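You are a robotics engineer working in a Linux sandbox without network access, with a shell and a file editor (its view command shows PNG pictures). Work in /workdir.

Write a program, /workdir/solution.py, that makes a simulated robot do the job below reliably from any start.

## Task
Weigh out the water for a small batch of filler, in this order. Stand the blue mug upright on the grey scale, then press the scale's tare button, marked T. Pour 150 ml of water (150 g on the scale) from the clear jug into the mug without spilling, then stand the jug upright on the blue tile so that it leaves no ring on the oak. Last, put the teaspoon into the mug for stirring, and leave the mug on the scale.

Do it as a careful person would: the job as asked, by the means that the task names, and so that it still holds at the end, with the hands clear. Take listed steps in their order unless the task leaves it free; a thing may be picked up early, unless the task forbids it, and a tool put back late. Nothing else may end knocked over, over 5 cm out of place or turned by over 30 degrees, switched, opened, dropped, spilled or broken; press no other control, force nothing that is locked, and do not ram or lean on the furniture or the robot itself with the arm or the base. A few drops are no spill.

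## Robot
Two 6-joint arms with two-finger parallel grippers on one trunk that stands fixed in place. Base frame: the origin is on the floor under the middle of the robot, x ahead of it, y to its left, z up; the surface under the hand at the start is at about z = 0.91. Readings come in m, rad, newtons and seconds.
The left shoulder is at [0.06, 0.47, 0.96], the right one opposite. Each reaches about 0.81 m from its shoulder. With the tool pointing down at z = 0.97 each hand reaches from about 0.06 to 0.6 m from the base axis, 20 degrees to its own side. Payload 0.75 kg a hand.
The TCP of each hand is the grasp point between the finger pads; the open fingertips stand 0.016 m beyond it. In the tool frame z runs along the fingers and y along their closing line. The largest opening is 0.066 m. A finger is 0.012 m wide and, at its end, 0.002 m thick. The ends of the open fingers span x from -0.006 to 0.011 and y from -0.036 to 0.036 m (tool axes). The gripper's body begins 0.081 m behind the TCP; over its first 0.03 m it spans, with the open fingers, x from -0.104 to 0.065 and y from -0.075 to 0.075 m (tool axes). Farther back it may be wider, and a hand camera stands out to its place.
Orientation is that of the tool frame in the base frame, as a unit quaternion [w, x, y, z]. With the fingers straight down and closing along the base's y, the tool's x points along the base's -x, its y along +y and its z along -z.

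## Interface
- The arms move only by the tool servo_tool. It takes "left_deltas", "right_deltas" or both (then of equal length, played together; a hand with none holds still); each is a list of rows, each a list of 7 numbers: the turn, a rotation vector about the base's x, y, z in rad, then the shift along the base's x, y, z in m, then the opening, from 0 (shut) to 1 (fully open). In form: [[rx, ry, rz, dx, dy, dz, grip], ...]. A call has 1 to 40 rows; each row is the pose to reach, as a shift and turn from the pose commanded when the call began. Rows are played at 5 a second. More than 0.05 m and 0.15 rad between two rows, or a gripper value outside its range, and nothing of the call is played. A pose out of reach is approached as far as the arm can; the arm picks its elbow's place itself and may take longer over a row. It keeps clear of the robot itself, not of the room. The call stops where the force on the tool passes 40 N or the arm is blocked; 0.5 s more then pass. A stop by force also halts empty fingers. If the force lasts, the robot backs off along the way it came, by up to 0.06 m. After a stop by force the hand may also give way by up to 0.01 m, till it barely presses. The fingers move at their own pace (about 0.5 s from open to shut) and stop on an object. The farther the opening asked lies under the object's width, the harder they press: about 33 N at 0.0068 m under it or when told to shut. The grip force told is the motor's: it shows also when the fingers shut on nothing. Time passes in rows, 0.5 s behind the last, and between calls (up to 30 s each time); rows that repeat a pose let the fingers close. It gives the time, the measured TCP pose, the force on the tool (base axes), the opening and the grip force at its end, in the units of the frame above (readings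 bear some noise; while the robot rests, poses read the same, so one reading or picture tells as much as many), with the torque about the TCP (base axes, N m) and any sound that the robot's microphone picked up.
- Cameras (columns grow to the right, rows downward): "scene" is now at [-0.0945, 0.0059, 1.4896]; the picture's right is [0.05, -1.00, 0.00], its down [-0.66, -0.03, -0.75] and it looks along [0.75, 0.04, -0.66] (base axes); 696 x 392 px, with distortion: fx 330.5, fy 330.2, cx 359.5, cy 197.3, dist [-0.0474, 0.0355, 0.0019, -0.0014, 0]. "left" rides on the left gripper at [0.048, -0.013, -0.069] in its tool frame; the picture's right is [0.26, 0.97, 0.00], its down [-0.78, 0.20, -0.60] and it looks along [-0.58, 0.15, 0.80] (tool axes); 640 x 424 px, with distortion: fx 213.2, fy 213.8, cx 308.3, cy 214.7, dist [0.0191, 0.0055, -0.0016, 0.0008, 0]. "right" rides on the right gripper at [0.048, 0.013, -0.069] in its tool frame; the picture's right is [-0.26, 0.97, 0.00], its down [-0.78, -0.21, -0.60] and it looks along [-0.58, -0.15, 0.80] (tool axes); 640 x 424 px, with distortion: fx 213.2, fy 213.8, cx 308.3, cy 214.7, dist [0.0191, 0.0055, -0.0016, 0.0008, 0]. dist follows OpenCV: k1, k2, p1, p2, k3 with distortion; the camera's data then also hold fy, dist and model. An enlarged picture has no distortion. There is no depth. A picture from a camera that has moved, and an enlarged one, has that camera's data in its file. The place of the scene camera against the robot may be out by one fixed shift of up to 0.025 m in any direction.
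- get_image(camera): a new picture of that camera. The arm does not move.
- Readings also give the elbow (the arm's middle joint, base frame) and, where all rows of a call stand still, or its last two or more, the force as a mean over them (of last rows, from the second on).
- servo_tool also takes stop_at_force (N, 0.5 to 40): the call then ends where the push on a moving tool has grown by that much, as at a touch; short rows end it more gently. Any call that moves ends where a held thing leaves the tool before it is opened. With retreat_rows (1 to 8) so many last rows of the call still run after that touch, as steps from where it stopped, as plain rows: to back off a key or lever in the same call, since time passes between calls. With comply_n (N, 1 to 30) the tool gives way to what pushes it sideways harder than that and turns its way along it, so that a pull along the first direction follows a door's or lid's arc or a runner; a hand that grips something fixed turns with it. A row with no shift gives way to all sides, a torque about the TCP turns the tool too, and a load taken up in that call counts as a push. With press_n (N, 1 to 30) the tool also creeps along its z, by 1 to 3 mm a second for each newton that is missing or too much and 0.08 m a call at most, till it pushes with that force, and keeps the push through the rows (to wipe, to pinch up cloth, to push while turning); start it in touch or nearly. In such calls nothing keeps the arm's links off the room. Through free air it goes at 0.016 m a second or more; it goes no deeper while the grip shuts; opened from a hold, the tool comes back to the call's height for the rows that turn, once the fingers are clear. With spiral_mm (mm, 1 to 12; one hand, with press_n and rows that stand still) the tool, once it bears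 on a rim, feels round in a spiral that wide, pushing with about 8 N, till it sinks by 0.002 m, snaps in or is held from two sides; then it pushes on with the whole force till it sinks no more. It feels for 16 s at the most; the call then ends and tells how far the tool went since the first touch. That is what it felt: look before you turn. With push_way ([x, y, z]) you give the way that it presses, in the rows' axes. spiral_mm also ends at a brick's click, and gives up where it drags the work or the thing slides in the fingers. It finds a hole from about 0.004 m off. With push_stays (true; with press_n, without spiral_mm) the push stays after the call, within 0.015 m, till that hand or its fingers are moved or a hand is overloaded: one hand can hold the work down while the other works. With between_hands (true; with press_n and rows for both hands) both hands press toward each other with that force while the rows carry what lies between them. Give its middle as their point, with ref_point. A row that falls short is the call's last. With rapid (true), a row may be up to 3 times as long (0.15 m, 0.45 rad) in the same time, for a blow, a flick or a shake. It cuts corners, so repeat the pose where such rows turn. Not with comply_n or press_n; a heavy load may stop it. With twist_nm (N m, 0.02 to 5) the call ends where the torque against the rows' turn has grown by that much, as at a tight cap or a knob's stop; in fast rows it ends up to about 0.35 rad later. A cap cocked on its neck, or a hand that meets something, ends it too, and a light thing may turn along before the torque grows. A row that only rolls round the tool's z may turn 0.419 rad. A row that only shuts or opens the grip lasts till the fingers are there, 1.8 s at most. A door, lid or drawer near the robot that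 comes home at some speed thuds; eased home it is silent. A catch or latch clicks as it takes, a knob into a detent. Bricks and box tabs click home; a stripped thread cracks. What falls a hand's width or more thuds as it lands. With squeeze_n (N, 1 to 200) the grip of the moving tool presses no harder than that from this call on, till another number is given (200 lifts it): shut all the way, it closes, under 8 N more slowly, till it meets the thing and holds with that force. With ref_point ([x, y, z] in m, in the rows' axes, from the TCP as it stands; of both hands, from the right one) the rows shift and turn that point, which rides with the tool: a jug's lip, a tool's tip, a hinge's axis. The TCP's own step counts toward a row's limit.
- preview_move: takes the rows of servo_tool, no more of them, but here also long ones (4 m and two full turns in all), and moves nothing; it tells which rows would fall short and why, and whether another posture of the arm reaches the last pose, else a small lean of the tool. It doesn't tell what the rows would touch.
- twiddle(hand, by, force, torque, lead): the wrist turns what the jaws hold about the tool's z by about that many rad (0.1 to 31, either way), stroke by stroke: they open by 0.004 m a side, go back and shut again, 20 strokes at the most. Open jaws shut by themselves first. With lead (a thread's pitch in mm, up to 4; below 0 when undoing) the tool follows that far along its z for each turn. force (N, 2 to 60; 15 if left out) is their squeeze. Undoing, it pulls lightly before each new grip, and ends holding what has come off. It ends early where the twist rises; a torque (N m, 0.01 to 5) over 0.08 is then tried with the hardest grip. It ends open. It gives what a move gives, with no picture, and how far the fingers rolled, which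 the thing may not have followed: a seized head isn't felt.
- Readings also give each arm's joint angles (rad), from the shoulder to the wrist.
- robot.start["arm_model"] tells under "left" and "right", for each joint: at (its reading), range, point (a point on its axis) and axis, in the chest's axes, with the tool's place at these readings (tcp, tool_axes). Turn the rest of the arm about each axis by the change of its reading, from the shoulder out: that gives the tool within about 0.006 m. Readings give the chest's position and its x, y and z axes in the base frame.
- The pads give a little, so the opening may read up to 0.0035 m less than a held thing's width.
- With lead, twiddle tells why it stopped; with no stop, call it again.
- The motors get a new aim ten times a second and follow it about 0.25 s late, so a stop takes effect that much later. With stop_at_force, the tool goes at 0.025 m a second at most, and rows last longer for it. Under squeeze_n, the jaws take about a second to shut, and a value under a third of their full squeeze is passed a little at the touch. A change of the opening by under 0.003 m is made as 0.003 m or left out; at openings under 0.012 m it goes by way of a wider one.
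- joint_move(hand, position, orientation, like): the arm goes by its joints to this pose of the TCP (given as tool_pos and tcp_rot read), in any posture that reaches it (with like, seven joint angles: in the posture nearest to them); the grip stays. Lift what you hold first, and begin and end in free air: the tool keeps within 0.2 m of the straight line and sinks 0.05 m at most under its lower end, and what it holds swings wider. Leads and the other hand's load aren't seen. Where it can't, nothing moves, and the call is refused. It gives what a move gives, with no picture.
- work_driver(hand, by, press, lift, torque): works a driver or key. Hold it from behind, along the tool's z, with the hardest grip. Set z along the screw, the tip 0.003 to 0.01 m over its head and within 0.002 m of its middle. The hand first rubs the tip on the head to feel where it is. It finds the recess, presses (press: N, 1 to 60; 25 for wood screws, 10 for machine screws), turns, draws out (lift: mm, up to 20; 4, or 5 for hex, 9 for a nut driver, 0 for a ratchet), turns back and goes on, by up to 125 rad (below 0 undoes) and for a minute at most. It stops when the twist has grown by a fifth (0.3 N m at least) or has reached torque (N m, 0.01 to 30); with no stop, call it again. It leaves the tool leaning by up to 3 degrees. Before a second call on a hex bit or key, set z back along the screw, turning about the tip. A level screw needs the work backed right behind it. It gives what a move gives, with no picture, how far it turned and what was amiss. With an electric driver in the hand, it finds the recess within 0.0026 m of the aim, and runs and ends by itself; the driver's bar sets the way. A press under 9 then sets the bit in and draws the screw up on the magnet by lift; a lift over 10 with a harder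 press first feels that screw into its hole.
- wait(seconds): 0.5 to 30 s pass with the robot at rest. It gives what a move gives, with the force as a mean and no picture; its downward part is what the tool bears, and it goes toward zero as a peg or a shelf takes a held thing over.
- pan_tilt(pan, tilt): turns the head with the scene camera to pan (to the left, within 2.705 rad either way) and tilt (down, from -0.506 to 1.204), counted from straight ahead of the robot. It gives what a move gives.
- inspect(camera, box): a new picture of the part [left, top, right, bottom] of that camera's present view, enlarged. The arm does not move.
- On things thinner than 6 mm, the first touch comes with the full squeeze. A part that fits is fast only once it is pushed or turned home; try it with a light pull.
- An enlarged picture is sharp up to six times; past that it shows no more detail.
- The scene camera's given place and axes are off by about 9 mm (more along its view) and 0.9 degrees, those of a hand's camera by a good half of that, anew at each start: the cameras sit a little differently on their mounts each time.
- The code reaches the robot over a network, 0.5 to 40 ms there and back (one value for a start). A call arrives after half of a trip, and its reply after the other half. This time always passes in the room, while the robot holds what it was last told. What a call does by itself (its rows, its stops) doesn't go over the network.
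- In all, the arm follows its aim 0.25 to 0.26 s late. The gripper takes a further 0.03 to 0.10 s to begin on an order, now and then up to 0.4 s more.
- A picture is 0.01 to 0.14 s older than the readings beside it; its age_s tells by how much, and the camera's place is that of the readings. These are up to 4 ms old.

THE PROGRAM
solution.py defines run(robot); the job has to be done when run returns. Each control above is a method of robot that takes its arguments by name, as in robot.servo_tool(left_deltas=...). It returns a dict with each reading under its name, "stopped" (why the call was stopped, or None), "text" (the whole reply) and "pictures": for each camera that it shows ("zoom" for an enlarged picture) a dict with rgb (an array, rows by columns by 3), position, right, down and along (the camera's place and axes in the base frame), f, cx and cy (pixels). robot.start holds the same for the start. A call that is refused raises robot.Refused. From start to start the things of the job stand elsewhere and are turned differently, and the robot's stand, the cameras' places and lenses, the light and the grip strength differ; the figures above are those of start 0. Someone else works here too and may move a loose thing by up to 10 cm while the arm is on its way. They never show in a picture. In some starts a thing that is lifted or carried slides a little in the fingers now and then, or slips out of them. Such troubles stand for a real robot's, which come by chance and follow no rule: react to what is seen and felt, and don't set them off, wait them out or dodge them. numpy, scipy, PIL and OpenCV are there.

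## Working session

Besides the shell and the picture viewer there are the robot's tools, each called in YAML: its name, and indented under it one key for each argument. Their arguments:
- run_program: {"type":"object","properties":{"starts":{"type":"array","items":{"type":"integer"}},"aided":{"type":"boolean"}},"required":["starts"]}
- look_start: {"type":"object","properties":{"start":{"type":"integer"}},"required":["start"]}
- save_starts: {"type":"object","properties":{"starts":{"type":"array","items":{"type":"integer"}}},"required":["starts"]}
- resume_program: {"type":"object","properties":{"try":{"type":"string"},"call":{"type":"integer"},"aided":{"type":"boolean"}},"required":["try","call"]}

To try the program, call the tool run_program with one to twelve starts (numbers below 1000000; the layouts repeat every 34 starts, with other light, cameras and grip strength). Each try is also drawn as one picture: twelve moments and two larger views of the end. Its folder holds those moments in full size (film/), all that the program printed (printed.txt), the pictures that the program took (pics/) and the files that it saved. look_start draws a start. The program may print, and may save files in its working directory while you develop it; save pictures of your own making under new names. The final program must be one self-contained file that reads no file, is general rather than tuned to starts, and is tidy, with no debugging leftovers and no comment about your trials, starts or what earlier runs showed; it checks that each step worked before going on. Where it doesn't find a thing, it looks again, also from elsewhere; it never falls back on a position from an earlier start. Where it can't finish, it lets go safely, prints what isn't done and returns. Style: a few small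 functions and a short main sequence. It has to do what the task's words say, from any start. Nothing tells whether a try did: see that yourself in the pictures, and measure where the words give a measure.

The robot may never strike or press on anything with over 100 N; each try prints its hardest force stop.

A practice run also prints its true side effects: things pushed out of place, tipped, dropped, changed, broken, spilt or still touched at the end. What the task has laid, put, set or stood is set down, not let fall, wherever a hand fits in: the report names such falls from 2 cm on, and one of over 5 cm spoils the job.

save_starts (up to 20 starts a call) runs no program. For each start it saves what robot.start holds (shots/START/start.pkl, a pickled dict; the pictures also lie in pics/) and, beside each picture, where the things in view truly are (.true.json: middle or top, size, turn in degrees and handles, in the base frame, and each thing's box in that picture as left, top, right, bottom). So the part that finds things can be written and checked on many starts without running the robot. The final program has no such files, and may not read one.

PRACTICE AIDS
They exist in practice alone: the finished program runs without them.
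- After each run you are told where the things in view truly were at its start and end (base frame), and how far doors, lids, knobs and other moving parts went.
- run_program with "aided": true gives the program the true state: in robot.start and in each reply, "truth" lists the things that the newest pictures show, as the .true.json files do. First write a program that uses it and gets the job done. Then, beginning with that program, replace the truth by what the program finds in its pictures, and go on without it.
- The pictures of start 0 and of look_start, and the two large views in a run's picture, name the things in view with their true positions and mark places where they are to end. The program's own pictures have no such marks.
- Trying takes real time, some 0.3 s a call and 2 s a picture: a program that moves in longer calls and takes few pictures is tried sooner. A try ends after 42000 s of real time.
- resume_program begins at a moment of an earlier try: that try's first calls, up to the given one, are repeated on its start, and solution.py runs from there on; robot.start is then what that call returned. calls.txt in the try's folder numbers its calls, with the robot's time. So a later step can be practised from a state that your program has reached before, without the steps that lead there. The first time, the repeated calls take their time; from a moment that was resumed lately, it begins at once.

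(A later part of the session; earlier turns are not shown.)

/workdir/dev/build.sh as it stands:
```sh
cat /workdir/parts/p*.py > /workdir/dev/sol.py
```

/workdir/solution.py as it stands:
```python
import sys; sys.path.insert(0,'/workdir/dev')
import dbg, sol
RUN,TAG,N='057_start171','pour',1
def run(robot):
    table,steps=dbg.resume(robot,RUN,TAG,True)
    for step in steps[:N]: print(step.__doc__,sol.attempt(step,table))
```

```bash
cd /workdir; cat parts/p3.py; sed -n '60,200p' parts/p4.py; sed -n '75,140p' parts/p1.py
```

```text
# -------------------------------------------------------------------------------------- the map

BLUENESS = dict(mug=(1.6, 9), scale=(0.25, 1.0), jug=(0.52, 1.2), tile=(0.7, 1.8), cup=(0.1, 0.7))
WORKTOP = (0.2, -0.56), (0.92, 0.5)
OVER_MUG = np.vstack([arc(0.04, 0.095, 16), arc(0.075, 0.155, 16)])  # where a spoon may stick out of it


def hull_of(name, pose, more=0.004):
    """Points that enclose a thing."""
    if name in RADIUS:
        points = np.vstack([arc(RADIUS[name] + more, z, 16) for z in (0, HEIGHT[name] + more)])
    else:
        points = grid(*[(-k - more, k + more) for k in HALF[name]], (0, HEIGHT[name]))
    return put(pose, points)


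def lies_on(name, pose, points, inset=0.0):
    return (np.abs(put(inv(pose), points)[..., :2]) < np.array(HALF[name]) - inset).all(-1)


def without(things, *names):
    return {name: pose for name, pose in things.items() if name not in names}


def likeness(view, name):
    """For each pixel, from 0 to 1, how much it looks like the thing and not like oak."""
    if name == 'spoon':
        light = view.colour[..., 0]
        fine = np.abs(light - cv2.GaussianBlur(light, (0, 0), view.focal[0] / 300))
        return np.clip(cv2.GaussianBlur(fine, (0, 0), view.focal[0] / 500) / 0.08, 0, 1)
    blue = view.colour[..., 1] - view.oak
    low, high = BLUENESS[name]
    return np.clip(np.minimum((blue - low) / 0.3 + 0.5, (high - blue) / 0.3 + 0.5), 0, 1)


def scan(view, name, spots):
    """The few likeliest poses of a thing among these spots of the table, with their scores."""
    image = (2 * likeness(view, name) - 1) * (view.mask == 0)
    inside, beside = patch_of(name)
    if len(spots):
        spots = spots[view.sample(image, view.project(spots + inside.mean(0) * [0, 0, 1]))[:, 0] > -0.2]
    if not len(spots):
        return []
    if name in RADIUS:
        yaws = heading((view.camera[:3, 3] - spots).T)[None]
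    else:
        yaws = np.arange(0, TURN if name == 'spoon' else np.pi, 0.09)[:, None].repeat(len(spots), 1)
    weights = np.r_[np.full(len(inside), 0.5 / len(inside)), np.full(len(beside), -0.5 / len(beside))]
    turned = (np.vstack([inside, beside]) @ Rotation.from_rotvec(row[:, None] * [0, 0, -1]).as_matrix() for row in yaws)
    votes = (view.sample(image, view.project(spots[:, None] + points)) * weights for points in turned)
    scores = np.array([(vote + (name == 'tile') * 1.5 * np.minimum(vote, 0)).sum(1) for vote in votes])
    found, floor = [], max(0.2, scores.max() - 0.2)
    while scores.max() > floor and len(found) < 3:
        row, k = np.unravel_index(scores.argmax(), scores.shape)
        found.append((scores.max(), shift(*spots[k]) @ rot('z', yaws[row, k]) @ shift(-0.048 * (name == 'spoon'))))
        scores[:, size(spots - spots[k]) < 0.06] = 0
    return found


def slide(view, name, pose):
    """Move a rough pose over the table to where its edges agree best with the picture."""
    steps = grid(np.arange(-18, 19), np.arange(-9, 10), *[[0]] * 4) * 0.0035
    poses = [pose @ rot('z', turn) for turn in ([0] if name in RADIUS else np.arange(-3, 4) * 0.045)]
    edges = np.vstack([edges_of(name, turned, view.camera, False) + steps[:, None] for turned in poses])
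    row, k = divmod(view.agreement(*view.trace(edges), 2).argmax(), len(steps))
    return nudge(poses[row], steps[k])


def spin(views, name, pose, bonus=0.0):
    """Turn a pose on the spot until handle or display lies where the pictures show it; bonus favours staying."""
    poses = [pose @ rot('z', turn) for turn in np.arange(0, TURN, np.pi if name == 'scale' else 0.03)]
    count = 2 * len(HANDLE[name]) if name in HANDLE else sum(map(len, SCALE_FACE))
    guesses = [np.array([edges_of(name, turned, view.camera)[-count:] for turned in poses]) for view in views]
    scores = sum(view.agreement(*view.trace(edges), 1.2, 0.22) for view, edges in zip(views, guesses))
    scores[0] += bonus
    return poses[scores.argmax()]


def refine(view, name, pose, spread, reaches, handle=True):
    """Fit a thing's pose, free within spread, to the picture. Gives it with the share of matching edges."""
    def model(x, _):
        return view.camera, edges_of(name, nudge(pose, x), view.camera, handle)

    step, share, *_ = fit_edges([view], model, np.array(spread) + 1e-6, reaches)
    return nudge(pose, step), share


def locate(view, name, pose, lift=0.0):
    """From a rough pose of a thing on the table to the exact one, with the share of matching edges."""
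    spread = [0.02, 0.02, lift, 0, 0, 0.2]
    pose, share = refine(view, name, slide(view, name, pose), spread, [10, 8, 6, 4, 3, 2] if lift else [4, 3, 2], False)
    if name in ('scale', *HANDLE):
        pose, share = refine(view, name, spin([view], name, pose), spread, [3, 2, 2])
    return pose, share


def match(view, name, pose):
    """The share of a thing's edges that the picture shows at this pose; None if too few are in sight."""
    if view.shows(view.project(edges_of(name, pose, view.camera)[:, :3])).sum() < 30:
        return None
    return refine(view, name, pose, [0.001] * 3 + [0, 0, 0.02], [3, 2])[1]


def strayed(view, name, pose, share):
    """True if the picture shows a thing a little way off, and clearly better than with this share at this pose."""
    found, better = locate(view, name, pose)
    return better > max(share + 0.12, 0.4) and size((found - pose)[:2, 3]) > 0.009


# The display's digits 0 to 9 and its g, as bitmaps of 26 rows by 16 columns.
GLYPHS = np.unpackbits(np.frombuffer(bytes.fromhex(
    '07e00ff81ffc1e3c3c1e3c1e3c1e3c1e3c1e3c1e3c1e3c1e3c1e3c1e3c1e3c1e1e3c1ffc0ff807f0000000000000000000000000'
    '03e00fe01fe03fe039e001e001e001e001e001e001e001e001e001e001e001e003e03ffe3fff3ffe000000000000000000000000'
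    '07f01ffc1ffc3e3e3c1e181e001e003e007c00fc01f803f007c00f801f003e003e007ffe7fff7ffe000000000000000000000000'
    '0ff01ff83ffc7c3e783e001e003e003c03f803f003f801fc003e001e781e781e7e3e3ffe1ffc0ff0000000000000000000000000'
    '007c00fc01fc01fc03fc03fc073c0f3c0e3c1c3c3c3c383c787c7fff7fff7fff003c003c003c0038000000000000000000000000'
    '1ffc3ffe3ffe3e003c003c003c003ff83ffc3ffe3e3e001f001f000f001f7c1e3e3e3ffe1ffc07f0000000000000000000000000'
    '03f00ff81ffc1f3e3e1c3c003c003ce07ff87ffc7e3e7c1e7c1e3c1f3c1e3c1e1e3e1ffe0ffc07f0000000000000000000000000'
    '3ffe7ffe3ffe001e001e003c0078007800f000f001e001e003c003c007c007800780078007800700000000000000000000000000'
    '07f01ffc3ffc3e3e3c1e3c1e3c1e3e3e0ffc0ff81ffc3e3e3c1e7c1f7c1f7c1f3c1e3ffe1ffc0ff8000000000000000000000000'
    '07f01ff81ffc3e3e3c1e7c1e7c1e7c1e3c1f3e3f3fff1fff0fde001e001e1c1e3e3c3ffc1ff80fe0000000000000000000000000'
    '000000000000000000001fce3ffe3e7e7c3e781e781e781e781e781e781e781e7c3e3ffe3ffe0f9e001e001e3c3e3ffc1ff80ff0'
), np.uint8)).reshape(11, 26, 16).astype(np.float32)


def display_corners(scale, more=0.0):
    return put(scale, DISPLAY + grid((-0.026 - more, 0.026 + more), (-0.008 - more, 0.008 + more), [0]))


def read_display(view, scale):
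    """The share of the display's ink that the best reading explains, and that reading in grams."""
    grey, readings = cv2.GaussianBlur(view.rgb.mean(2, dtype=np.float32) + 1, (0, 0), 0.5), []
    glyphs = [cv2.GaussianBlur(glyph, (0, 0), 0.7, borderType=cv2.BORDER_CONSTANT) for glyph in GLYPHS]
    for count, cell in ((1, 0.000757), (2, 0.000757), (3, 0.000695)):
        spots = np.dstack(np.meshgrid(np.arange(104) - 51.5, 26.5 - np.arange(54), 0)) * cell + DISPLAY
        face = view.sample(grey, view.project(put(scale, spots)))
        ink = 1 - face / cv2.morphologyEx(face, cv2.MORPH_CLOSE, np.ones((9, 9)))
        ink /= np.percentile(ink[14:-14, 14:-14], 96) + 1e-3
        gains = np.array([2 * cv2.matchTemplate(ink, glyph, cv2.TM_CCORR) - np.sum(glyph ** 2) for glyph in glyphs])
        first = 25 - 8 * count
        digits = np.array([gains[:10, :, first + 16 * k:][..., :29] for k in range(count)])
        gain = digits.max(1).sum(0) + gains[10, :, first + 16 * count + 9:][:, :29]
        row, column = np.unravel_index(gain.argmax(), gain.shape)
        share = gain.max() / (np.sum(ink[row:row + 26, column:column + 76] ** 2) + 1)
        readings.append((share, int(''.join(map(str, digits[:, :, row, column].argmax(1))))))
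    return max(readings)


class Table:
    """The places of the things, as the head camera sees them, and the state of the work."""

    def __init__(self, robot):
        self.robot, self.things, self.views, self.arms = robot, {}, {}, []
        self.correction, self.wide, self.reply = np.eye(4), None, robot.start
        self.wet, self.grams, self.blind_spots, self.useless_holds = False, 0, [], []

    def blind(self, camera):
        """How often the display could not be read from about there."""
        return sum(size(spot - camera[:3, 3]) < 0.09 for spot in self.blind_spots)

    def face(self):
        self.robot.pan_tilt(pan=0.0, tilt=0.75)
        self.wide = View(self.robot.get_image(camera='scene')['pictures']['scene'])
        self.wide.camera = self.correction @ self.wide.camera
        self.wide.find_oak()

    def zoom(self, points, name=None, finest=950):
        """An enlarged picture of these points, in which all that may cover the named thing is masked."""
        view = View(self.robot.inspect(camera='scene', box=self.wide.box_round(points))['pictures']['zoom'], finest)
        view.camera, view.oak = self.correction @ view.camera, self.wide.oak
        for other, pose in without(self.things, name).items():
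            if name and other in RADIUS and size(pose[:2, 3]) < size(points.mean(0)[:2]) + 0.1:
                view.hide(hull_of(other, pose))
        if name == 'spoon':
            self.hide_lookalikes(view)
        for arm in self.arms:
            view.hide_balls(arm.balls())
            if name and arm.load not in (None, name):
                view.hide(hull_of(arm.load, arm.pose() @ arm.hold))
        return view

    def hide_lookalikes(self, view):
        """Mask the handles and the scale's rim and controls, which are as thin and shiny as the spoon."""
        marks = edges_of('scale', self.things['scale'], view.camera)[:, :3]
        view.hide_balls(np.c_[marks, np.full(len(marks), 0.005)])
        view.hide(display_corners(self.things['scale']))
        for name in HANDLE.keys() & self.things.keys():
            view.hide_balls(np.c_[put(self.things[name], HANDLE[name]), np.full(len(HANDLE[name]), 0.008)])

    def search(self, name, eye, anywhere=True):
        """Look for a thing anywhere or on its base, with the head or a hand as the eye; True if it was found."""
        overview = eye.zoom(grid(*zip(*WORKTOP), [TABLE, TABLE + 0.1]), name)
        spots = grid(*[np.arange(*span, 0.005 if name == 'spoon' else 0.008) for span in zip(*WORKTOP)], [TABLE])
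        spots = spots[overview.shows(overview.project(spots + [0, 0, HEIGHT[name] / 2]))]
        rivals = {other: pose for other, pose in without(self.things, name).items()
                  if BASE.get(name) != other and BASE.get(other) != name}
        for other, pose in rivals.items():
            overview.hide(hull_of(other, pose))
        if name == 'spoon' and self.wet:
            overview.hide(put(self.things['mug'], OVER_MUG))
        if BASE.get(name) in self.things:
            on_base = lies_on(BASE[name], self.things[BASE[name]], spots)
            spots = (spots + on_base[:, None] * [0, 0, HEIGHT[BASE[name]]])[on_base | anywhere]
        found = []
        for score, rough in scan(overview, name, spots):
            view = eye.zoom(hull_of(name, rough, 0.05 if name in HANDLE else 0.02), name)
            pose, share = locate(view, name, rough, 0 if self.views else 0.03)
            clear = share > dict(cup=0.6, spoon=0.48).get(name, 0.36)
            free = clearance(np.c_[pose[None, :3, 3], 0.01], rivals) > 0
            if clear and free and (anywhere or lies_on(BASE[name], self.things[BASE[name]], pose[:3, 3])):
                found.append((score + share, pose, view))
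        if found:
            _, self.things[name], view = max(found, key=lambda entry: entry[0])
            if eye is self:
                self.views.setdefault(name, view)
        return bool(found)

    def update(self, name):
        """Find a thing again near where it was; True if it is there."""
        pose, margin = self.things[name], 0.05 if name in HANDLE else 0.02
        view = self.zoom(hull_of(name, pose, margin), name)
        if match(view, name, pose) is None:
            return True
        pose, share = refine(view, name, pose, [0.004, 0.004, 0, 0, 0, 0.04], [5, 3, 2, 2])
        elsewhere, better = locate(view, name, pose)
        if better > max(share + (0.1 if size((elsewhere - pose)[:2, 3]) > 0.003 else 0.18), 0.36):
            pose, share = locate(self.zoom(hull_of(name, elsewhere, margin), name), name, elsewhere)
        if share > 0.36:
            self.things[name] = pose
        return share > 0.36

    def level(self):
        """Correct the head camera's height and tilt so that the things have their known sizes."""
        names = [name for name in self.views if name not in ('cup', 'spoon')]
        views, pivot = [self.views[name] for name in names], shift(0.55, 0, TABLE)
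        lift = np.mean([self.things[name][2, 3] for name in names]) - TABLE

        def change(x):
            return nudge(pivot, np.r_[0, 0, x[0] - lift, x[1:3], 0]) @ inv(pivot)

        def placed(x, i):
            return shift(*x[3 + 3 * i:5 + 3 * i], -lift) @ self.things[names[i]] @ rot('z', x[5 + 3 * i])

        def model(x, i):
            camera = change(x) @ views[i].camera
            return camera, edges_of(names[i], placed(x, i), camera)

        x = fit_edges(views, model, [0.02, 0.015, 0.015] + [0.03, 0.03, 0.1] * len(names), [4, 3, 2, 2])[0]
        self.things.update({name: placed(x, i) for i, name in enumerate(names)})
        self.correction = change(x) @ self.correction
        for view in views + [self.wide]:
            view.camera = change(x) @ view.camera
def tool(point, azimuth, pitch, roll=0.0):
    """The tool with its fingertips at a point, pitched down; unrolled, its camera is underneath."""
    return shift(*point) @ rot('z', azimuth) @ rot('y', np.pi / 2 + pitch) @ rot('z', roll) @ inv(TIP)


def between(start, end, step=0.02, turn=0.08):
    """Poses on the straight way from start to end."""
    way = gap(start, end)
    count = int(max(size(way[:3]) / step, size(way[3:]) / turn)) + 1
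    return [nudge(start, way * (k + 1) / count) for k in range(count)]


def finger_edges(opening):
    lines = []
    for side in (-1, 1):
        def spot(across, back, out=0.0):
            return [0.0025 + across, side * (opening / 2 + out + 0.041 * back), 0.016 - back]

        lines += [np.linspace(spot(-0.0057, 0.003), spot(-0.017, 0.05), 14),
                  np.linspace(spot(-0.003, 0), spot(0.003, 0), 6),
                  np.linspace(spot(0.006, 0.004, 0.0022), spot(0.0146, 0.04, 0.0127), 12)]
        lines += [np.linspace(spot(k * 0.001, 0.024), spot(k * 0.0072, 0.048), 7) for k in (-1, 1)]
    return curves(*lines)


def offsets(points, things):
    """For each solid of the things, how far the points lie beside it and how far above it."""
    for name, pose in things.items():
        x, y, z = np.moveaxis((points - pose[:3, 3]) @ pose[:3, :3], -1, 0)
        for middle, length, width, rounding, top in SOLIDS[name]:
            aside = np.hypot(np.maximum(np.abs(x - middle) - length, 0), np.maximum(np.abs(y) - width, 0))
            yield aside - rounding, z - top


def clearance(balls, things):
    """The least distance to the things from a set of balls (x, y, z, radius), or from each of several sets."""
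    least = np.inf
    for aside, above in offsets(balls[..., :3], things):
        distances = np.hypot(np.maximum(aside, 0), np.maximum(above, 0)) + np.minimum(np.maximum(aside, above), 0)
        least = np.minimum(least, (distances - balls[..., 3]).min(-1))
    return least


def hanging(points, things, margin=0.0):
    """How high the points hang over the table, or over a thing that lies under them or within the margin."""
    drops = [np.where(aside < margin, above, np.inf) for aside, above in offsets(points, things)]
    return np.min(drops + [points[..., 2] - TABLE], axis=0)


class Drift:
    """How far a hand's true pose in the map lies from its reading: a Gaussian process over the joints."""
    SPREAD = np.r_[0.015, 0.025, 0.025, 0.035, 0.035, 0.045, 0.022, 0.016, 0.008, 0.002, 0.002, 0.002]

    def __init__(self, side):
        self.side, self.seen, self.weights, self.gram = side, [], None, None

    def causes(self, joints):
        """What joint offsets, a shift of the map and a shift of the tool would do to the pose."""
        shifts = np.vstack([np.c_[np.eye(3), links(self.side, joints)[2][:3, :3]], np.zeros((3, 6))])
        return np.c_[levers(self.side, joints), shifts] * self.SPREAD

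    def kernel(self, joints, others):
        causes, local = self.causes(joints), np.diag([0.004] * 3 + [0.009] * 3) ** 2
        return np.hstack([causes @ theirs.T + local * np.exp(-size(joints - other) ** 2)
                          for other, theirs, *_ in others])

    def add(self, joints, error, covariance):
        self.seen.append((joints, self.causes(joints), error, covariance))
        self.gram = np.vstack([self.kernel(entry[0], self.seen) for entry in self.seen])
        self.gram += block_diag(*[entry[3] for entry in self.seen])
        self.weights = np.linalg.solve(self.gram, np.concatenate([entry[2] for entry in self.seen]))

    def mean(self, joints):
        return self.kernel(joints, self.seen) @ self.weights if self.seen else np.zeros(6)

    def covariance(self, joints):
        prior = self.kernel(joints, [(joints, self.causes(joints))]) + np.diag([0.0015] * 3 + [0.005] * 3) ** 2
        if not self.seen:
            return prior
        shared = self.kernel(joints, self.seen)
        return prior - shared @ np.linalg.solve(self.gram, shared.T)


def find_mount(view, opening):
    """Where a hand's camera truly sits on the tool, from the fingers in its picture."""
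    edges, steps = finger_edges(opening), grid(*[np.arange(-9, 10) * 0.001] * 3, *[[0]] * 3)
    rough = steps[view.agreement(*view.trace(edges - steps[:, None])).argmax()]
    step, share, *_ = fit_edges([view], lambda x, _: (nudge(view.camera, x), edges), [0.004] * 3 + [0.002] * 3,
                                [5, 3, 2, 2], rough)
    return nudge(view.camera, step) if share > 0.5 else view.camera


def map_edges(things, camera):
    """The edges of the mapped things that a camera can see."""
    parts = []
    for name, pose in things.items():
        edges = edges_of(name, pose, camera)
        for other in RADIUS.keys() & things.keys() - {name}:
            edges[hidden_by(other, things[other], edges[:, :3], camera[:3, 3], 0.003), 2] = 10
        parts.append(edges)
    return np.vstack(parts)


def register(views, things, pivot, covariance):
    """Move the things as one, turning about the pivot, until they match the pictures.

    Gives that motion, its covariance, and the number of edge points that match.
    """
    random, root, elite = np.random.default_rng(0), np.linalg.cholesky(covariance), np.zeros((1, 6))
    for count, width, blur in ((4000, 1.1, 4), (2000, 0.3, 3), (1500, 0.15, 2), (1000, 0.07, 1.2)):
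        tries = np.vstack([elite, random.choice(elite, count) + width * random.normal(size=(count, 6))])
        steps, scores = tries @ root.T, -0.002 * size(tries) ** 2
        for view in views:
            edges = map_edges(things, view.camera)
            edges = edges[(edges[:, 2] < 5) & (put(inv(view.camera), edges[:, :3])[:, 2] > 0.03)][::2]
            if len(edges):
                local = np.c_[edges[:, :3] - pivot, edges[:, 3:]].reshape(-1, 3)
                edges = (local @ Rotation.from_rotvec(-steps[:, 3:]).as_matrix()).reshape(len(tries), -1, 6)
                edges[..., :3] += pivot + steps[:, None, :3]
                scores += view.agreement(*view.trace(edges), blur)
        elite = tries[np.argsort(-scores)[:count // 100]]

    def motion(x):
        return nudge(shift(*pivot), root @ x) @ shift(*-pivot)

    def model(x, i):
        camera = inv(motion(x)) @ views[i].camera
        return camera, map_edges(things, camera)

    x, share, matches, left = fit_edges(views, model, [2.0] * 6, [4, 3, 3, 2, 2], elite[0])
    return motion(x), root @ left @ root.T, matches * (share > 0.3)


def put(pose, points):
    return np.asarray(points) @ pose[:3, :3].T + pose[:3, 3]


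def nudge(pose, step):
    """The pose shifted by step[:3] and turned about its own origin by step[3:], in base axes."""
    moved = shift(*(pose[:3, 3] + step[:3]))
    moved[:3, :3] = cv2.Rodrigues(np.array(step[3:6], float))[0] @ pose[:3, :3]
    return moved


def gap(start, end):
    """The step that nudges start into end."""
    turn = Rotation.from_matrix(end[:3, :3] @ start[:3, :3].T)
    return np.r_[end[:3, 3] - start[:3, 3], turn.as_rotvec()]


def size(vector):
    return np.linalg.norm(vector, axis=-1)


def arc(radius, z, count, first=0.0, last=TURN):
    angles = np.linspace(first, last, count)
    return np.c_[radius * np.cos(angles), radius * np.sin(angles), np.full(count, z)]


def grid(*axes):
    return np.array(list(product(*axes)), float)


def through(corners, step):
    """Evenly spaced points on the polyline through the corners."""
    corners = np.asarray(corners, float)
    run = np.r_[0, np.cumsum(size(np.diff(corners, axis=0)))]
    marks = np.linspace(0, run[-1], max(2, round(run[-1] / step) + 1))
    return np.stack([np.interp(marks, run, column) for column in corners.T], 1)


def outline(length, width, corner, z, step):
    """A rectangle with rounded corners, counter-clockwise."""
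    bends = [arc(corner, z, 5, k * TURN / 4, (k + 1) * TURN / 4)
             + [sx * (length / 2 - corner), sy * (width / 2 - corner), 0]
             for k, (sx, sy) in enumerate([(1, 1), (-1, 1), (-1, -1), (1, -1)])]
    return through(np.vstack(bends + [bends[0][:1]]), step)
```

```bash
cd /workdir; sh dev/build.sh; python dev/lint.py; cp dev/sol.py solution.py; cp dev/sol.py dev/sol_v060.py; grep -n "open(\|truth\|import" solution.py
```

```text
unused ['_', '__init__']
undefined []
zoom unused locals {'name'}
1777 lines; longest 120 over 120: 0
7:import time
8:from collections import namedtuple
9:from contextlib import suppress
10:from functools import partial
11:from itertools import islice, product
13:import cv2
14:import numpy as np
15:from scipy.linalg import block_diag
16:from scipy.spatial.transform import Rotation
```

run_program:
  starts: [20,21,22,23,24,25,26,27,28,29,30,31]
  aided: false

```text
start 20: the program ran to its end; ended at 361 s after 335 calls; force stops 0; side effects: none; picture: runs/060_start20/film.png
truly, at the start (base frame, m): mug middle [0.609, -0.025, 0.957], turned 97.0 degrees; batch scale middle [0.53, 0.238, 0.919], turned -90.0 degrees; batch scale tare button middle [0.444, 0.183, 0.929], slid to -0.0 (shut 0.0, open 0.002); gauging jug middle [0.412, 0.406, 0.97], turned -169.0 degrees; navy wall tile middle [0.687, 0.379, 0.914], turned -178.0 degrees; teaspoon middle [0.338, 0.127, 0.917], turned 74.0 degrees
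truly, at the end (base frame, m): mug middle [0.531, 0.224, 0.975], turned -135.0 degrees; batch scale middle [0.53, 0.238, 0.919], turned -90.0 degrees; batch scale tare button middle [0.444, 0.183, 0.929], slid to -0.0 (shut 0.0, open 0.002); gauging jug middle [0.661, 0.37, 0.978], turned -165.0 degrees; navy wall tile middle [0.687, 0.379, 0.914], turned -178.0 degrees; teaspoon middle [0.567, 0.237, 1.0], turned -177.0 degrees
truly, parts that move: batch scale tare button slides from 0 (shut) to 2 (open) mm: -0 at the start, -0 to 2 on the way, -0 at the end
Done, with 147 g of water in the mug.

start 21: the program ran to its end; ended at 474 s after 412 calls; force stops 0; side effects: none; picture: runs/060_start21/film.png
truly, at the start (base frame, m): mug middle [0.681, -0.199, 0.957], turned -19.0 degrees; batch scale middle [0.533, 0.094, 0.919], turned 136.0 degrees; batch scale tare button middle [0.552, 0.194, 0.929], slid to -0.0 (shut 0.0, open 0.002); gauging jug middle [0.507, 0.351, 0.97], turned -7.0 degrees; navy wall tile middle [0.679, 0.329, 0.914], turned 80.0 degrees; teaspoon middle [0.341, 0.142, 0.917], turned 107.0 degrees
truly, at the end (base frame, m): mug middle [0.515, 0.073, 0.975], turned -134.0 degrees; batch scale middle [0.533, 0.094, 0.919], turned 136.0 degrees; batch scale tare button middle [0.552, 0.194, 0.929], slid to -0.0 (shut 0.0, open 0.002); gauging jug middle [0.66, 0.345, 0.978], turned 126.0 degrees; navy wall tile middle [0.679, 0.329, 0.914], turned 80.0 degrees; teaspoon middle [0.548, 0.075, 1.0], turned 150.0 degrees
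truly, parts that move: batch scale tare button slides from 0 (shut) to 2 (open) mm: -0 at the start, -0 to 2 on the way, -0 at the end
Trying to stand the mug on the scale: the handle of the mug points elsewhere.
Done, with 154 g of water in the mug.

start 22: the program ran to its end; ended at 345 s after 327 calls; force stops 0; side effects: none; picture: runs/060_start22/film.png
truly, at the start (base frame, m): mug middle [0.599, -0.356, 0.957], turned -53.0 degrees; batch scale middle [0.527, -0.042, 0.919], turned -159.0 degrees; batch scale tare button middle [0.445, 0.019, 0.929], slid to -0.0 (shut 0.0, open 0.002); gauging jug middle [0.434, 0.191, 0.97], turned 141.0 degrees; navy wall tile middle [0.608, 0.258, 0.914], turned -73.0 degrees; teaspoon middle [0.344, -0.053, 0.917], turned 82.0 degrees
truly, at the end (base frame, m): mug middle [0.543, -0.065, 0.975], turned -41.0 degrees; batch scale middle [0.527, -0.042, 0.919], turned -159.0 degrees; batch scale tare button middle [0.445, 0.019, 0.929], slid to -0.0 (shut 0.0, open 0.002); gauging jug middle [0.583, 0.262, 0.978], turned 168.0 degrees; navy wall tile middle [0.608, 0.258, 0.914], turned -73.0 degrees; teaspoon middle [0.54, -0.033, 1.0], turned -103.0 degrees
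truly, parts that move: batch scale tare button slides from 0 (shut) to 2 (open) mm: -0 at the start, -0 to 2 on the way, -0 at the end
Trying to stand the mug on the scale: the handle of the mug points elsewhere.
Done, with 152 g of water in the mug.

start 23: the program ran to its end; ended at 787 s after 704 calls; force stops 0; side effects: none; picture: runs/060_start23/film.png
truly, at the start (base frame, m): mug middle [0.596, -0.382, 0.957], turned -95.0 degrees; batch scale middle [0.619, -0.05, 0.919], turned -90.0 degrees; batch scale tare button middle [0.533, -0.105, 0.929], slid to -0.0 (shut 0.0, open 0.002); gauging jug middle [0.578, 0.179, 0.97], turned 86.0 degrees; navy wall tile middle [0.722, 0.228, 0.914], turned 7.0 degrees; teaspoon middle [0.357, -0.077, 0.917], turned -147.0 degrees
truly, at the end (base frame, m): mug middle [0.595, -0.041, 0.975], turned -117.0 degrees; batch scale middle [0.619, -0.05, 0.919], turned -90.0 degrees; batch scale tare button middle [0.533, -0.105, 0.929], slid to -0.0 (shut 0.0, open 0.002); gauging jug middle [0.701, 0.248, 0.978], turned 125.0 degrees; navy wall tile middle [0.722, 0.228, 0.914], turned 7.0 degrees; teaspoon middle [0.628, -0.02, 1.001], turned -169.0 degrees
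truly, parts that move: batch scale tare button slides from 0 (shut) to 2 (open) mm: -0 at the start, -0 to 2 on the way, -0 at the end
Trying to pour the water: there is no way to take the jug.
Trying to pour the water: there is no way to take the jug.
Trying to pour the water: there is no way to take the jug.
Trying to pour the water: there is no way to take the jug.
Done, with 145 g of water in the mug.

start 24: the program ran to its end; ended at 271 s after 237 calls; force stops 0; side effects: none; picture: runs/060_start24/film.png
truly, at the start (base frame, m): mug middle [0.516, -0.167, 0.957], turned -28.0 degrees; batch scale middle [0.582, 0.194, 0.919], turned -88.0 degrees; batch scale tare button middle [0.498, 0.136, 0.929], slid to -0.0 (shut 0.0, open 0.002); gauging jug middle [0.48, 0.365, 0.97], turned 100.0 degrees; navy wall tile middle [0.615, 0.49, 0.914], turned 70.0 degrees; teaspoon middle [0.341, 0.168, 0.917], turned 5.0 degrees
truly, at the end (base frame, m): mug middle [0.564, -0.174, 0.957], turned -179.0 degrees; batch scale middle [0.582, 0.194, 0.919], turned -88.0 degrees; batch scale tare button middle [0.498, 0.136, 0.929], slid to -0.0 (shut 0.0, open 0.002); gauging jug middle [0.48, 0.365, 0.97], turned 100.0 degrees; navy wall tile middle [0.615, 0.49, 0.914], turned 70.0 degrees; teaspoon middle [0.341, 0.168, 0.917], turned 5.0 degrees
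truly, parts that move: batch scale tare button slides from 0 (shut) to 2 (open) mm: -0 at the start, -0 to -0 on the way, -0 at the end
Trying to stand the mug on the scale: the mug is no longer where it was.
Trying to stand the mug on the scale: there is no way to take the mug.
Trying to stand the mug on the scale: there is no way to take the mug.
Trying to stand the mug on the scale: there is no way to take the mug.
Trying to stand the mug on the scale: there is no way to take the mug.
Trying to stand the mug on the scale: there is no way to take the mug.
Trying to stand the mug on the scale: there is no way to take the mug.
Trying to stand the mug on the scale: there is no way to take the mug.
Not done: stand the mug on the scale; tare the scale; pour the water; stand the jug on the tile; put the teaspoon into the mug

start 25: the program ran to its end; ended at 432 s after 401 calls; force stops 0; side effects: none; picture: runs/060_start25/film.png
truly, at the start (base frame, m): mug middle [0.557, -0.299, 0.957], turned -77.0 degrees; batch scale middle [0.501, -0.014, 0.919], turned 177.0 degrees; batch scale tare button middle [0.45, 0.074, 0.929], slid to -0.0 (shut 0.0, open 0.002); gauging jug middle [0.366, 0.189, 0.97], turned -127.0 degrees; navy wall tile middle [0.553, 0.288, 0.914], turned -47.0 degrees; teaspoon middle [0.319, -0.042, 0.917], turned -60.0 degrees
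truly, at the end (base frame, m): mug middle [0.5, -0.044, 0.975], turned -94.0 degrees; batch scale middle [0.501, -0.014, 0.919], turned 177.0 degrees; batch scale tare button middle [0.45, 0.074, 0.929], slid to -0.0 (shut 0.0, open 0.002); gauging jug middle [0.552, 0.266, 0.978], turned -87.0 degrees; navy wall tile middle [0.553, 0.288, 0.914], turned -47.0 degrees; teaspoon middle [0.508, -0.046, 0.999], turned 111.0 degrees
truly, parts that move: batch scale tare button slides from 0 (shut) to 2 (open) mm: -0 at the start, -0 to 2 on the way, -0 at the end
Trying to pour the water: the scale can't be read.
Trying to put the teaspoon into the mug: the spoon has slipped out of the left hand.
Done, with 153 g of water in the mug.

start 26: the program ran to its end; ended at 407 s after 417 calls; force stops 0; side effects: teaspoon on the floor; picture: runs/060_start26/film.png
truly, at the start (base frame, m): mug middle [0.611, -0.236, 0.957], turned 75.0 degrees; batch scale middle [0.6, 0.063, 0.919], turned -178.0 degrees; gauging jug middle [0.45, 0.258, 0.97], turned 140.0 degrees; navy wall tile middle [0.739, 0.265, 0.914], turned -164.0 degrees; teaspoon middle [0.443, 0.004, 0.917], turned 84.0 degrees
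truly, at the end (base frame, m): mug middle [0.592, 0.04, 0.975], turned -133.0 degrees; batch scale middle [0.6, 0.063, 0.919], turned -178.0 degrees; batch scale tare button middle [0.542, 0.147, 0.929], slid to -0.0 (shut 0.0, open 0.002); gauging jug middle [0.738, 0.288, 0.978], turned 105.0 degrees; navy wall tile middle [0.739, 0.265, 0.914], turned -164.0 degrees
truly, parts that move: batch scale tare button slides from 0 (shut) to 2 (open) mm: -0 at the start, -0 to 2 on the way, -0 at the end
Trying to put the teaspoon into the mug: there is no way to take the spoon.
Trying to put the teaspoon into the mug: there is no way to take the spoon.
Trying to put the teaspoon into the mug: there is no way to take the spoon.
Trying to put the teaspoon into the mug: there is no way to take the spoon.
Trying to put the teaspoon into the mug: there is no way to take the spoon.
Trying to put the teaspoon into the mug: there is no way to take the spoon.
Trying to put the teaspoon into the mug: there is no way to take the spoon.
Trying to put the teaspoon into the mug: there is no way to take the spoon.
Not done: put the teaspoon into the mug

start 27: the program ran to its end; ended at 292 s after 283 calls; force stops 0; side effects: none; picture: runs/060_start27/film.png
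truly, at the start (base frame, m): mug middle [0.451, -0.37, 0.957], turned 120.0 degrees; batch scale middle [0.606, -0.07, 0.919], turned -90.0 degrees; batch scale tare button middle [0.52, -0.125, 0.929], slid to -0.0 (shut 0.0, open 0.002); gauging jug middle [0.389, 0.059, 0.97], turned 82.0 degrees; navy wall tile middle [0.674, 0.183, 0.914], turned 116.0 degrees; teaspoon middle [0.403, -0.079, 0.917], turned -16.0 degrees
truly, at the end (base frame, m): mug middle [0.571, -0.056, 0.975], turned -124.0 degrees; batch scale middle [0.606, -0.07, 0.919], turned -90.0 degrees; batch scale tare button middle [0.52, -0.125, 0.929], slid to -0.0 (shut 0.0, open 0.002); gauging jug middle [0.667, 0.204, 0.978], turned 101.0 degrees; navy wall tile middle [0.674, 0.183, 0.914], turned 116.0 degrees; teaspoon middle [0.605, -0.037, 1.0], turned -167.0 degrees
truly, parts that move: batch scale tare button slides from 0 (shut) to 2 (open) mm: -0 at the start, -0 to 2 on the way, -0 at the end
Done, with 151 g of water in the mug.

start 28: the program ran to its end; ended at 391 s after 365 calls; force stops 0; side effects: none; picture: runs/060_start28/film.png
truly, at the start (base frame, m): mug middle [0.408, -0.2, 0.957], turned -38.0 degrees; batch scale middle [0.53, 0.041, 0.919], turned -90.0 degrees; batch scale tare button middle [0.444, -0.014, 0.929], slid to -0.0 (shut 0.0, open 0.002); gauging jug middle [0.423, 0.259, 0.97], turned -131.0 degrees; navy wall tile middle [0.729, 0.228, 0.914], turned -149.0 degrees; teaspoon middle [0.337, -0.044, 0.917], turned -123.0 degrees
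truly, at the end (base frame, m): mug middle [0.535, 0.028, 0.975], turned -120.0 degrees; batch scale middle [0.53, 0.041, 0.919], turned -90.0 degrees; batch scale tare button middle [0.444, -0.014, 0.929], slid to -0.0 (shut 0.0, open 0.002); gauging jug middle [0.721, 0.246, 0.978], turned 109.0 degrees; navy wall tile middle [0.729, 0.228, 0.914], turned -149.0 degrees; teaspoon middle [0.555, 0.02, 1.001], turned 105.0 degrees
truly, parts that move: batch scale tare button slides from 0 (shut) to 2 (open) mm: -0 at the start, -0 to 2 on the way, -0 at the end
Done, with 148 g of water in the mug.

start 29: the program ran to its end; ended at 362 s after 337 calls; force stops 0; side effects: none; picture: runs/060_start29/film.png
truly, at the start (base frame, m): mug middle [0.592, -0.052, 0.957], turned -17.0 degrees; batch scale middle [0.53, 0.115, 0.919], turned -90.0 degrees; batch scale tare button middle [0.444, 0.06, 0.929], slid to -0.0 (shut 0.0, open 0.002); gauging jug middle [0.447, 0.34, 0.97], turned 47.0 degrees; navy wall tile middle [0.717, 0.336, 0.914], turned 176.0 degrees; teaspoon middle [0.308, 0.153, 0.917], turned 22.0 degrees
truly, at the end (base frame, m): mug middle [0.526, 0.058, 0.975], turned -112.0 degrees; batch scale middle [0.53, 0.115, 0.919], turned -90.0 degrees; batch scale tare button middle [0.444, 0.06, 0.929], slid to -0.0 (shut 0.0, open 0.002); gauging jug middle [0.712, 0.359, 0.978], turned 112.0 degrees; navy wall tile middle [0.717, 0.336, 0.914], turned 176.0 degrees; teaspoon middle [0.555, 0.065, 1.0], turned 169.0 degrees
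truly, parts that move: batch scale tare button slides from 0 (shut) to 2 (open) mm: -0 at the start, -0 to 2 on the way, -0 at the end
Trying to stand the mug on the scale: the handle of the mug points elsewhere.
Done, with 149 g of water in the mug.

start 30: the program ran to its end; ended at 351 s after 305 calls; force stops 0; side effects: none; picture: runs/060_start30/film.png
truly, at the start (base frame, m): mug middle [0.336, -0.188, 0.957], turned -166.0 degrees; batch scale middle [0.5, 0.148, 0.919], turned 101.0 degrees; batch scale tare button middle [0.574, 0.218, 0.929], slid to -0.0 (shut 0.0, open 0.002); gauging jug middle [0.356, 0.35, 0.97], turned -77.0 degrees; navy wall tile middle [0.526, 0.382, 0.914], turned 51.0 degrees; teaspoon middle [0.304, 0.11, 0.917], turned -89.0 degrees
truly, at the end (base frame, m): mug middle [0.471, 0.136, 0.975], turned -138.0 degrees; batch scale middle [0.5, 0.148, 0.919], turned 101.0 degrees; batch scale tare button middle [0.574, 0.218, 0.929], slid to -0.0 (shut 0.0, open 0.002); gauging jug middle [0.517, 0.361, 0.978], turned -98.0 degrees; navy wall tile middle [0.526, 0.382, 0.914], turned 51.0 degrees; teaspoon middle [0.506, 0.138, 1.0], turned 152.0 degrees
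truly, parts that move: batch scale tare button slides from 0 (shut) to 2 (open) mm: -0 at the start, -0 to 2 on the way, -0 at the end
Done, with 150 g of water in the mug.

start 31: the program ran to its end; ended at 448 s after 416 calls; force stops 0; side effects: none; picture: runs/060_start31/film.png
truly, at the start (base frame, m): mug middle [0.678, -0.293, 0.957], turned -29.0 degrees; batch scale middle [0.58, -0.076, 0.919], turned -90.0 degrees; batch scale tare button middle [0.494, -0.131, 0.929], slid to -0.0 (shut 0.0, open 0.002); gauging jug middle [0.442, 0.076, 0.97], turned -176.0 degrees; navy wall tile middle [0.64, 0.255, 0.914], turned 81.0 degrees; teaspoon middle [0.453, -0.226, 0.917], turned 21.0 degrees
truly, at the end (base frame, m): mug middle [0.565, -0.057, 0.975], turned -8.0 degrees; batch scale middle [0.58, -0.076, 0.919], turned -90.0 degrees; batch scale tare button middle [0.494, -0.131, 0.929], slid to -0.0 (shut 0.0, open 0.002); gauging jug middle [0.635, 0.277, 0.978], turned 99.0 degrees; navy wall tile middle [0.64, 0.255, 0.914], turned 81.0 degrees; teaspoon middle [0.569, -0.052, 0.999], turned -169.0 degrees
truly, parts that move: batch scale tare button slides from 0 (shut) to 2 (open) mm: -0 at the start, -0 to 2 on the way, -0 at the end
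Trying to stand the mug on the scale: the handle of the mug points elsewhere.
Trying to pour the water: the left wrist has no room to tilt the jug.
Done, with 152 g of water in the mug.
```

```bash
cd /workdir; cat dev/replay.py; head -c 600 runs/060_start26/calls.txt; ls runs/060_start26
```

```text
"""replay logged steps offline and save the tracking cases: replay.py SOLDIR RUNGLOB"""
import sys,glob,re,pickle,os,json
sys.path[:0]=[sys.argv[1],'/workdir/dev']
import sol; from sol import *
import importlib; dbg=importlib.import_module('dbg')
class Diverged(BaseException): pass
class Fake:
    def __init__(s,run):
        s.log=open(run+'/log.txt').read().split('\n'); s.calls=[]
        pics={c:sorted(glob.glob(run+'/pics/*_%s.png'%c),key=lambda p:int(p.split('/')[-1].split('_')[0])) for c in('left','right','zoom')}
        J={}; f=open(run+'/joints.pkl','rb')
        while True:
            try: d=pickle.load(f); J[d['n']]=d
            except EOFError: break
        for c in('left','right'):
            n=sum(bool(re.match(r'\d+ get_image.* '+c,l)) for l in s.log); pics[c]=pics[c][len(pics[c])-n:]
        for i,l in enumerate(s.log):
            m=re.match(r'(\d+) (\w+)',l)
            if not m: continue
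            n,k=int(m.group(1)),m.group(2); c=l.split()[-1]
            if k=='inspect': s.calls.append((n,k,c,pics['zoom'].pop(0),i))
            elif k=='get_image' and c!='scene': s.calls.append((n,k,c,pics[c].pop(0),i))
            elif k=='servo_tool' and n in J: s.calls.append((n,k,J[n]['side'],(J[n],l),i))
    def seek(s,n,reply): s.q=[c for c in s.calls if c[0]>n]; s.reply=dict(reply)
    def next(s,k,c):
        if not s.q or s.q[0][1:3]!=(k,c): raise Diverged((k,c,s.q[:1] and s.q[0][:3]))
        s.last=s.q.pop(0); return s.last[3]
    def inspect(s,camera,box): return dict(pictures=dict(zoom=dbg.picture(s.next('inspect',camera))))
    def get_image(s,camera): return dict(pictures={camera:dbg.picture(s.next('get_image',camera))})
    def wait(s,seconds): return s.reply
    def servo_tool(s,**k):
        side=list(k)[0].split('_')[0]; d,l=s.next('servo_tool',side); P=links(side,d['q'])[2]; r=s.reply=dict(s.reply)
        r[side+'_tool_pos']=P[:3,3]; r[side+'_tcp_rot']=np.roll(Rotation.from_matrix(P[:3,:3]).as_quat(),1); r[side+'_force']=d['F']
        r[side+'_grip_width']=float(re.search(r' w(\S+)',l).group(1))/1000; r['stopped']=d['stop']; r['text']=''; s.hline=l; return r
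sol.time.sleep=lambda t:None
CASES=[]; S={}
_vh=Arm.vessel_hold; _reg=sol.register
def reg(views,things,pivot,cov):
    if len(views)==2 and 'first' not in S: S['first']=(views,things,pivot,cov)
    return _reg(views,things,pivot,cov)
sol.register=reg
def vh(a):
    S.pop('first',None); h=_vh(a); f=a.robot
    line=next(l for l in f.log[f.last[4]:] if '-- track' in l)
    P=a.pose()@h; m=re.search(r'track \d+ \((\S+) (\S+) (\S+) y\S+ t(\d+)\) ERR \[(.*)\] yaw (\S+) tilt (\d+)',line)
    if m:
        views,things,pivot,cov=S['first']; name=a.load
        same=size(1000*P[:3,3]-np.array(m.groups()[:3],float))<3
        for v in views: v.colour=None
        CASES.append(dict(run=S['run'],n=f.last[0],name=name,views=views,guess=things[name],pose=a.pose(),side=a.side,width=a.width(),same=same,
             centre=put(P,dbg.MID[name])-np.array(m.group(5).split(),float)/1000,tilt=int(m.group(7)),logged=P,things=dict(a.table.things),oak=a.table.wide.oak))
    return h
Arm.vessel_hold=vh
def one(run):
    CASES.clear(); S['run']=run[5:]; f=Fake(run); out=[]
    for step in(stand_mug,pour,stand_jug):
        try: table,_,n=pickle.load(open(run+'/ck_%s.pkl'%step.__name__,'rb'))
        except FileNotFoundError: continue
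        for o in [table]+table.arms: o.robot=f
        f.seek(n,table.reply)
        try:
            with open(os.devnull,'w') as null:
                so,sys.stdout=sys.stdout,null
                try: attempt(step,table)
                finally: sys.stdout=so
        except Diverged as e: out.append('%s diverged %s'%(step.__name__,e))
    total=sum('-- track' in l and 'ERR' in l and not 'track 0 ' in l for l in f.log)
    print(run,len(CASES),'of',total,'same',sum(c['same'] for c in CASES),out,flush=True)
    pickle.dump([c for c in CASES if c['same']],open('/workdir/dev/cases/%s.pkl'%run[5:],'wb'))
if __name__=='__main__':
    from multiprocessing import Pool
    os.makedirs('/workdir/dev/cases',exist_ok=True)
    Pool(2).map(one,sorted(glob.glob('runs/'+sys.argv[2])),1)
1 2.8 s servo_tool
2 5.1 s servo_tool
3 6.3 s pan_tilt
4 6.3 s get_image
5 6.4 s inspect
6 6.9 s inspect
7 7.2 s inspect
8 7.2 s inspect
9 7.4 s inspect
10 7.4 s inspect
11 7.6 s inspect
12 7.7 s inspect
13 7.8 s inspect
14 8.1 s inspect
15 8.1 s inspect
16 8.2 s inspect
17 8.2 s inspect
18 8.7 s inspect
19 8.8 s inspect
20 9.0 s inspect
21 14.4 s servo_tool
22 14.4 s get_image
23 18.7 s servo_tool
24 18.7 s get_image
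25 26.9 s servo_tool
26 32.9 s servo_tool
27 32.9 s get_image
28 36.6 s servo_tool
29 36.6 s get_image
30 45.1 s servo_tool
31 45.1 s inspect
32 45.3 s inspect
33 46.5 s inspect
calls.txt
film
film.png
pics
printed.txt
solution.py
```

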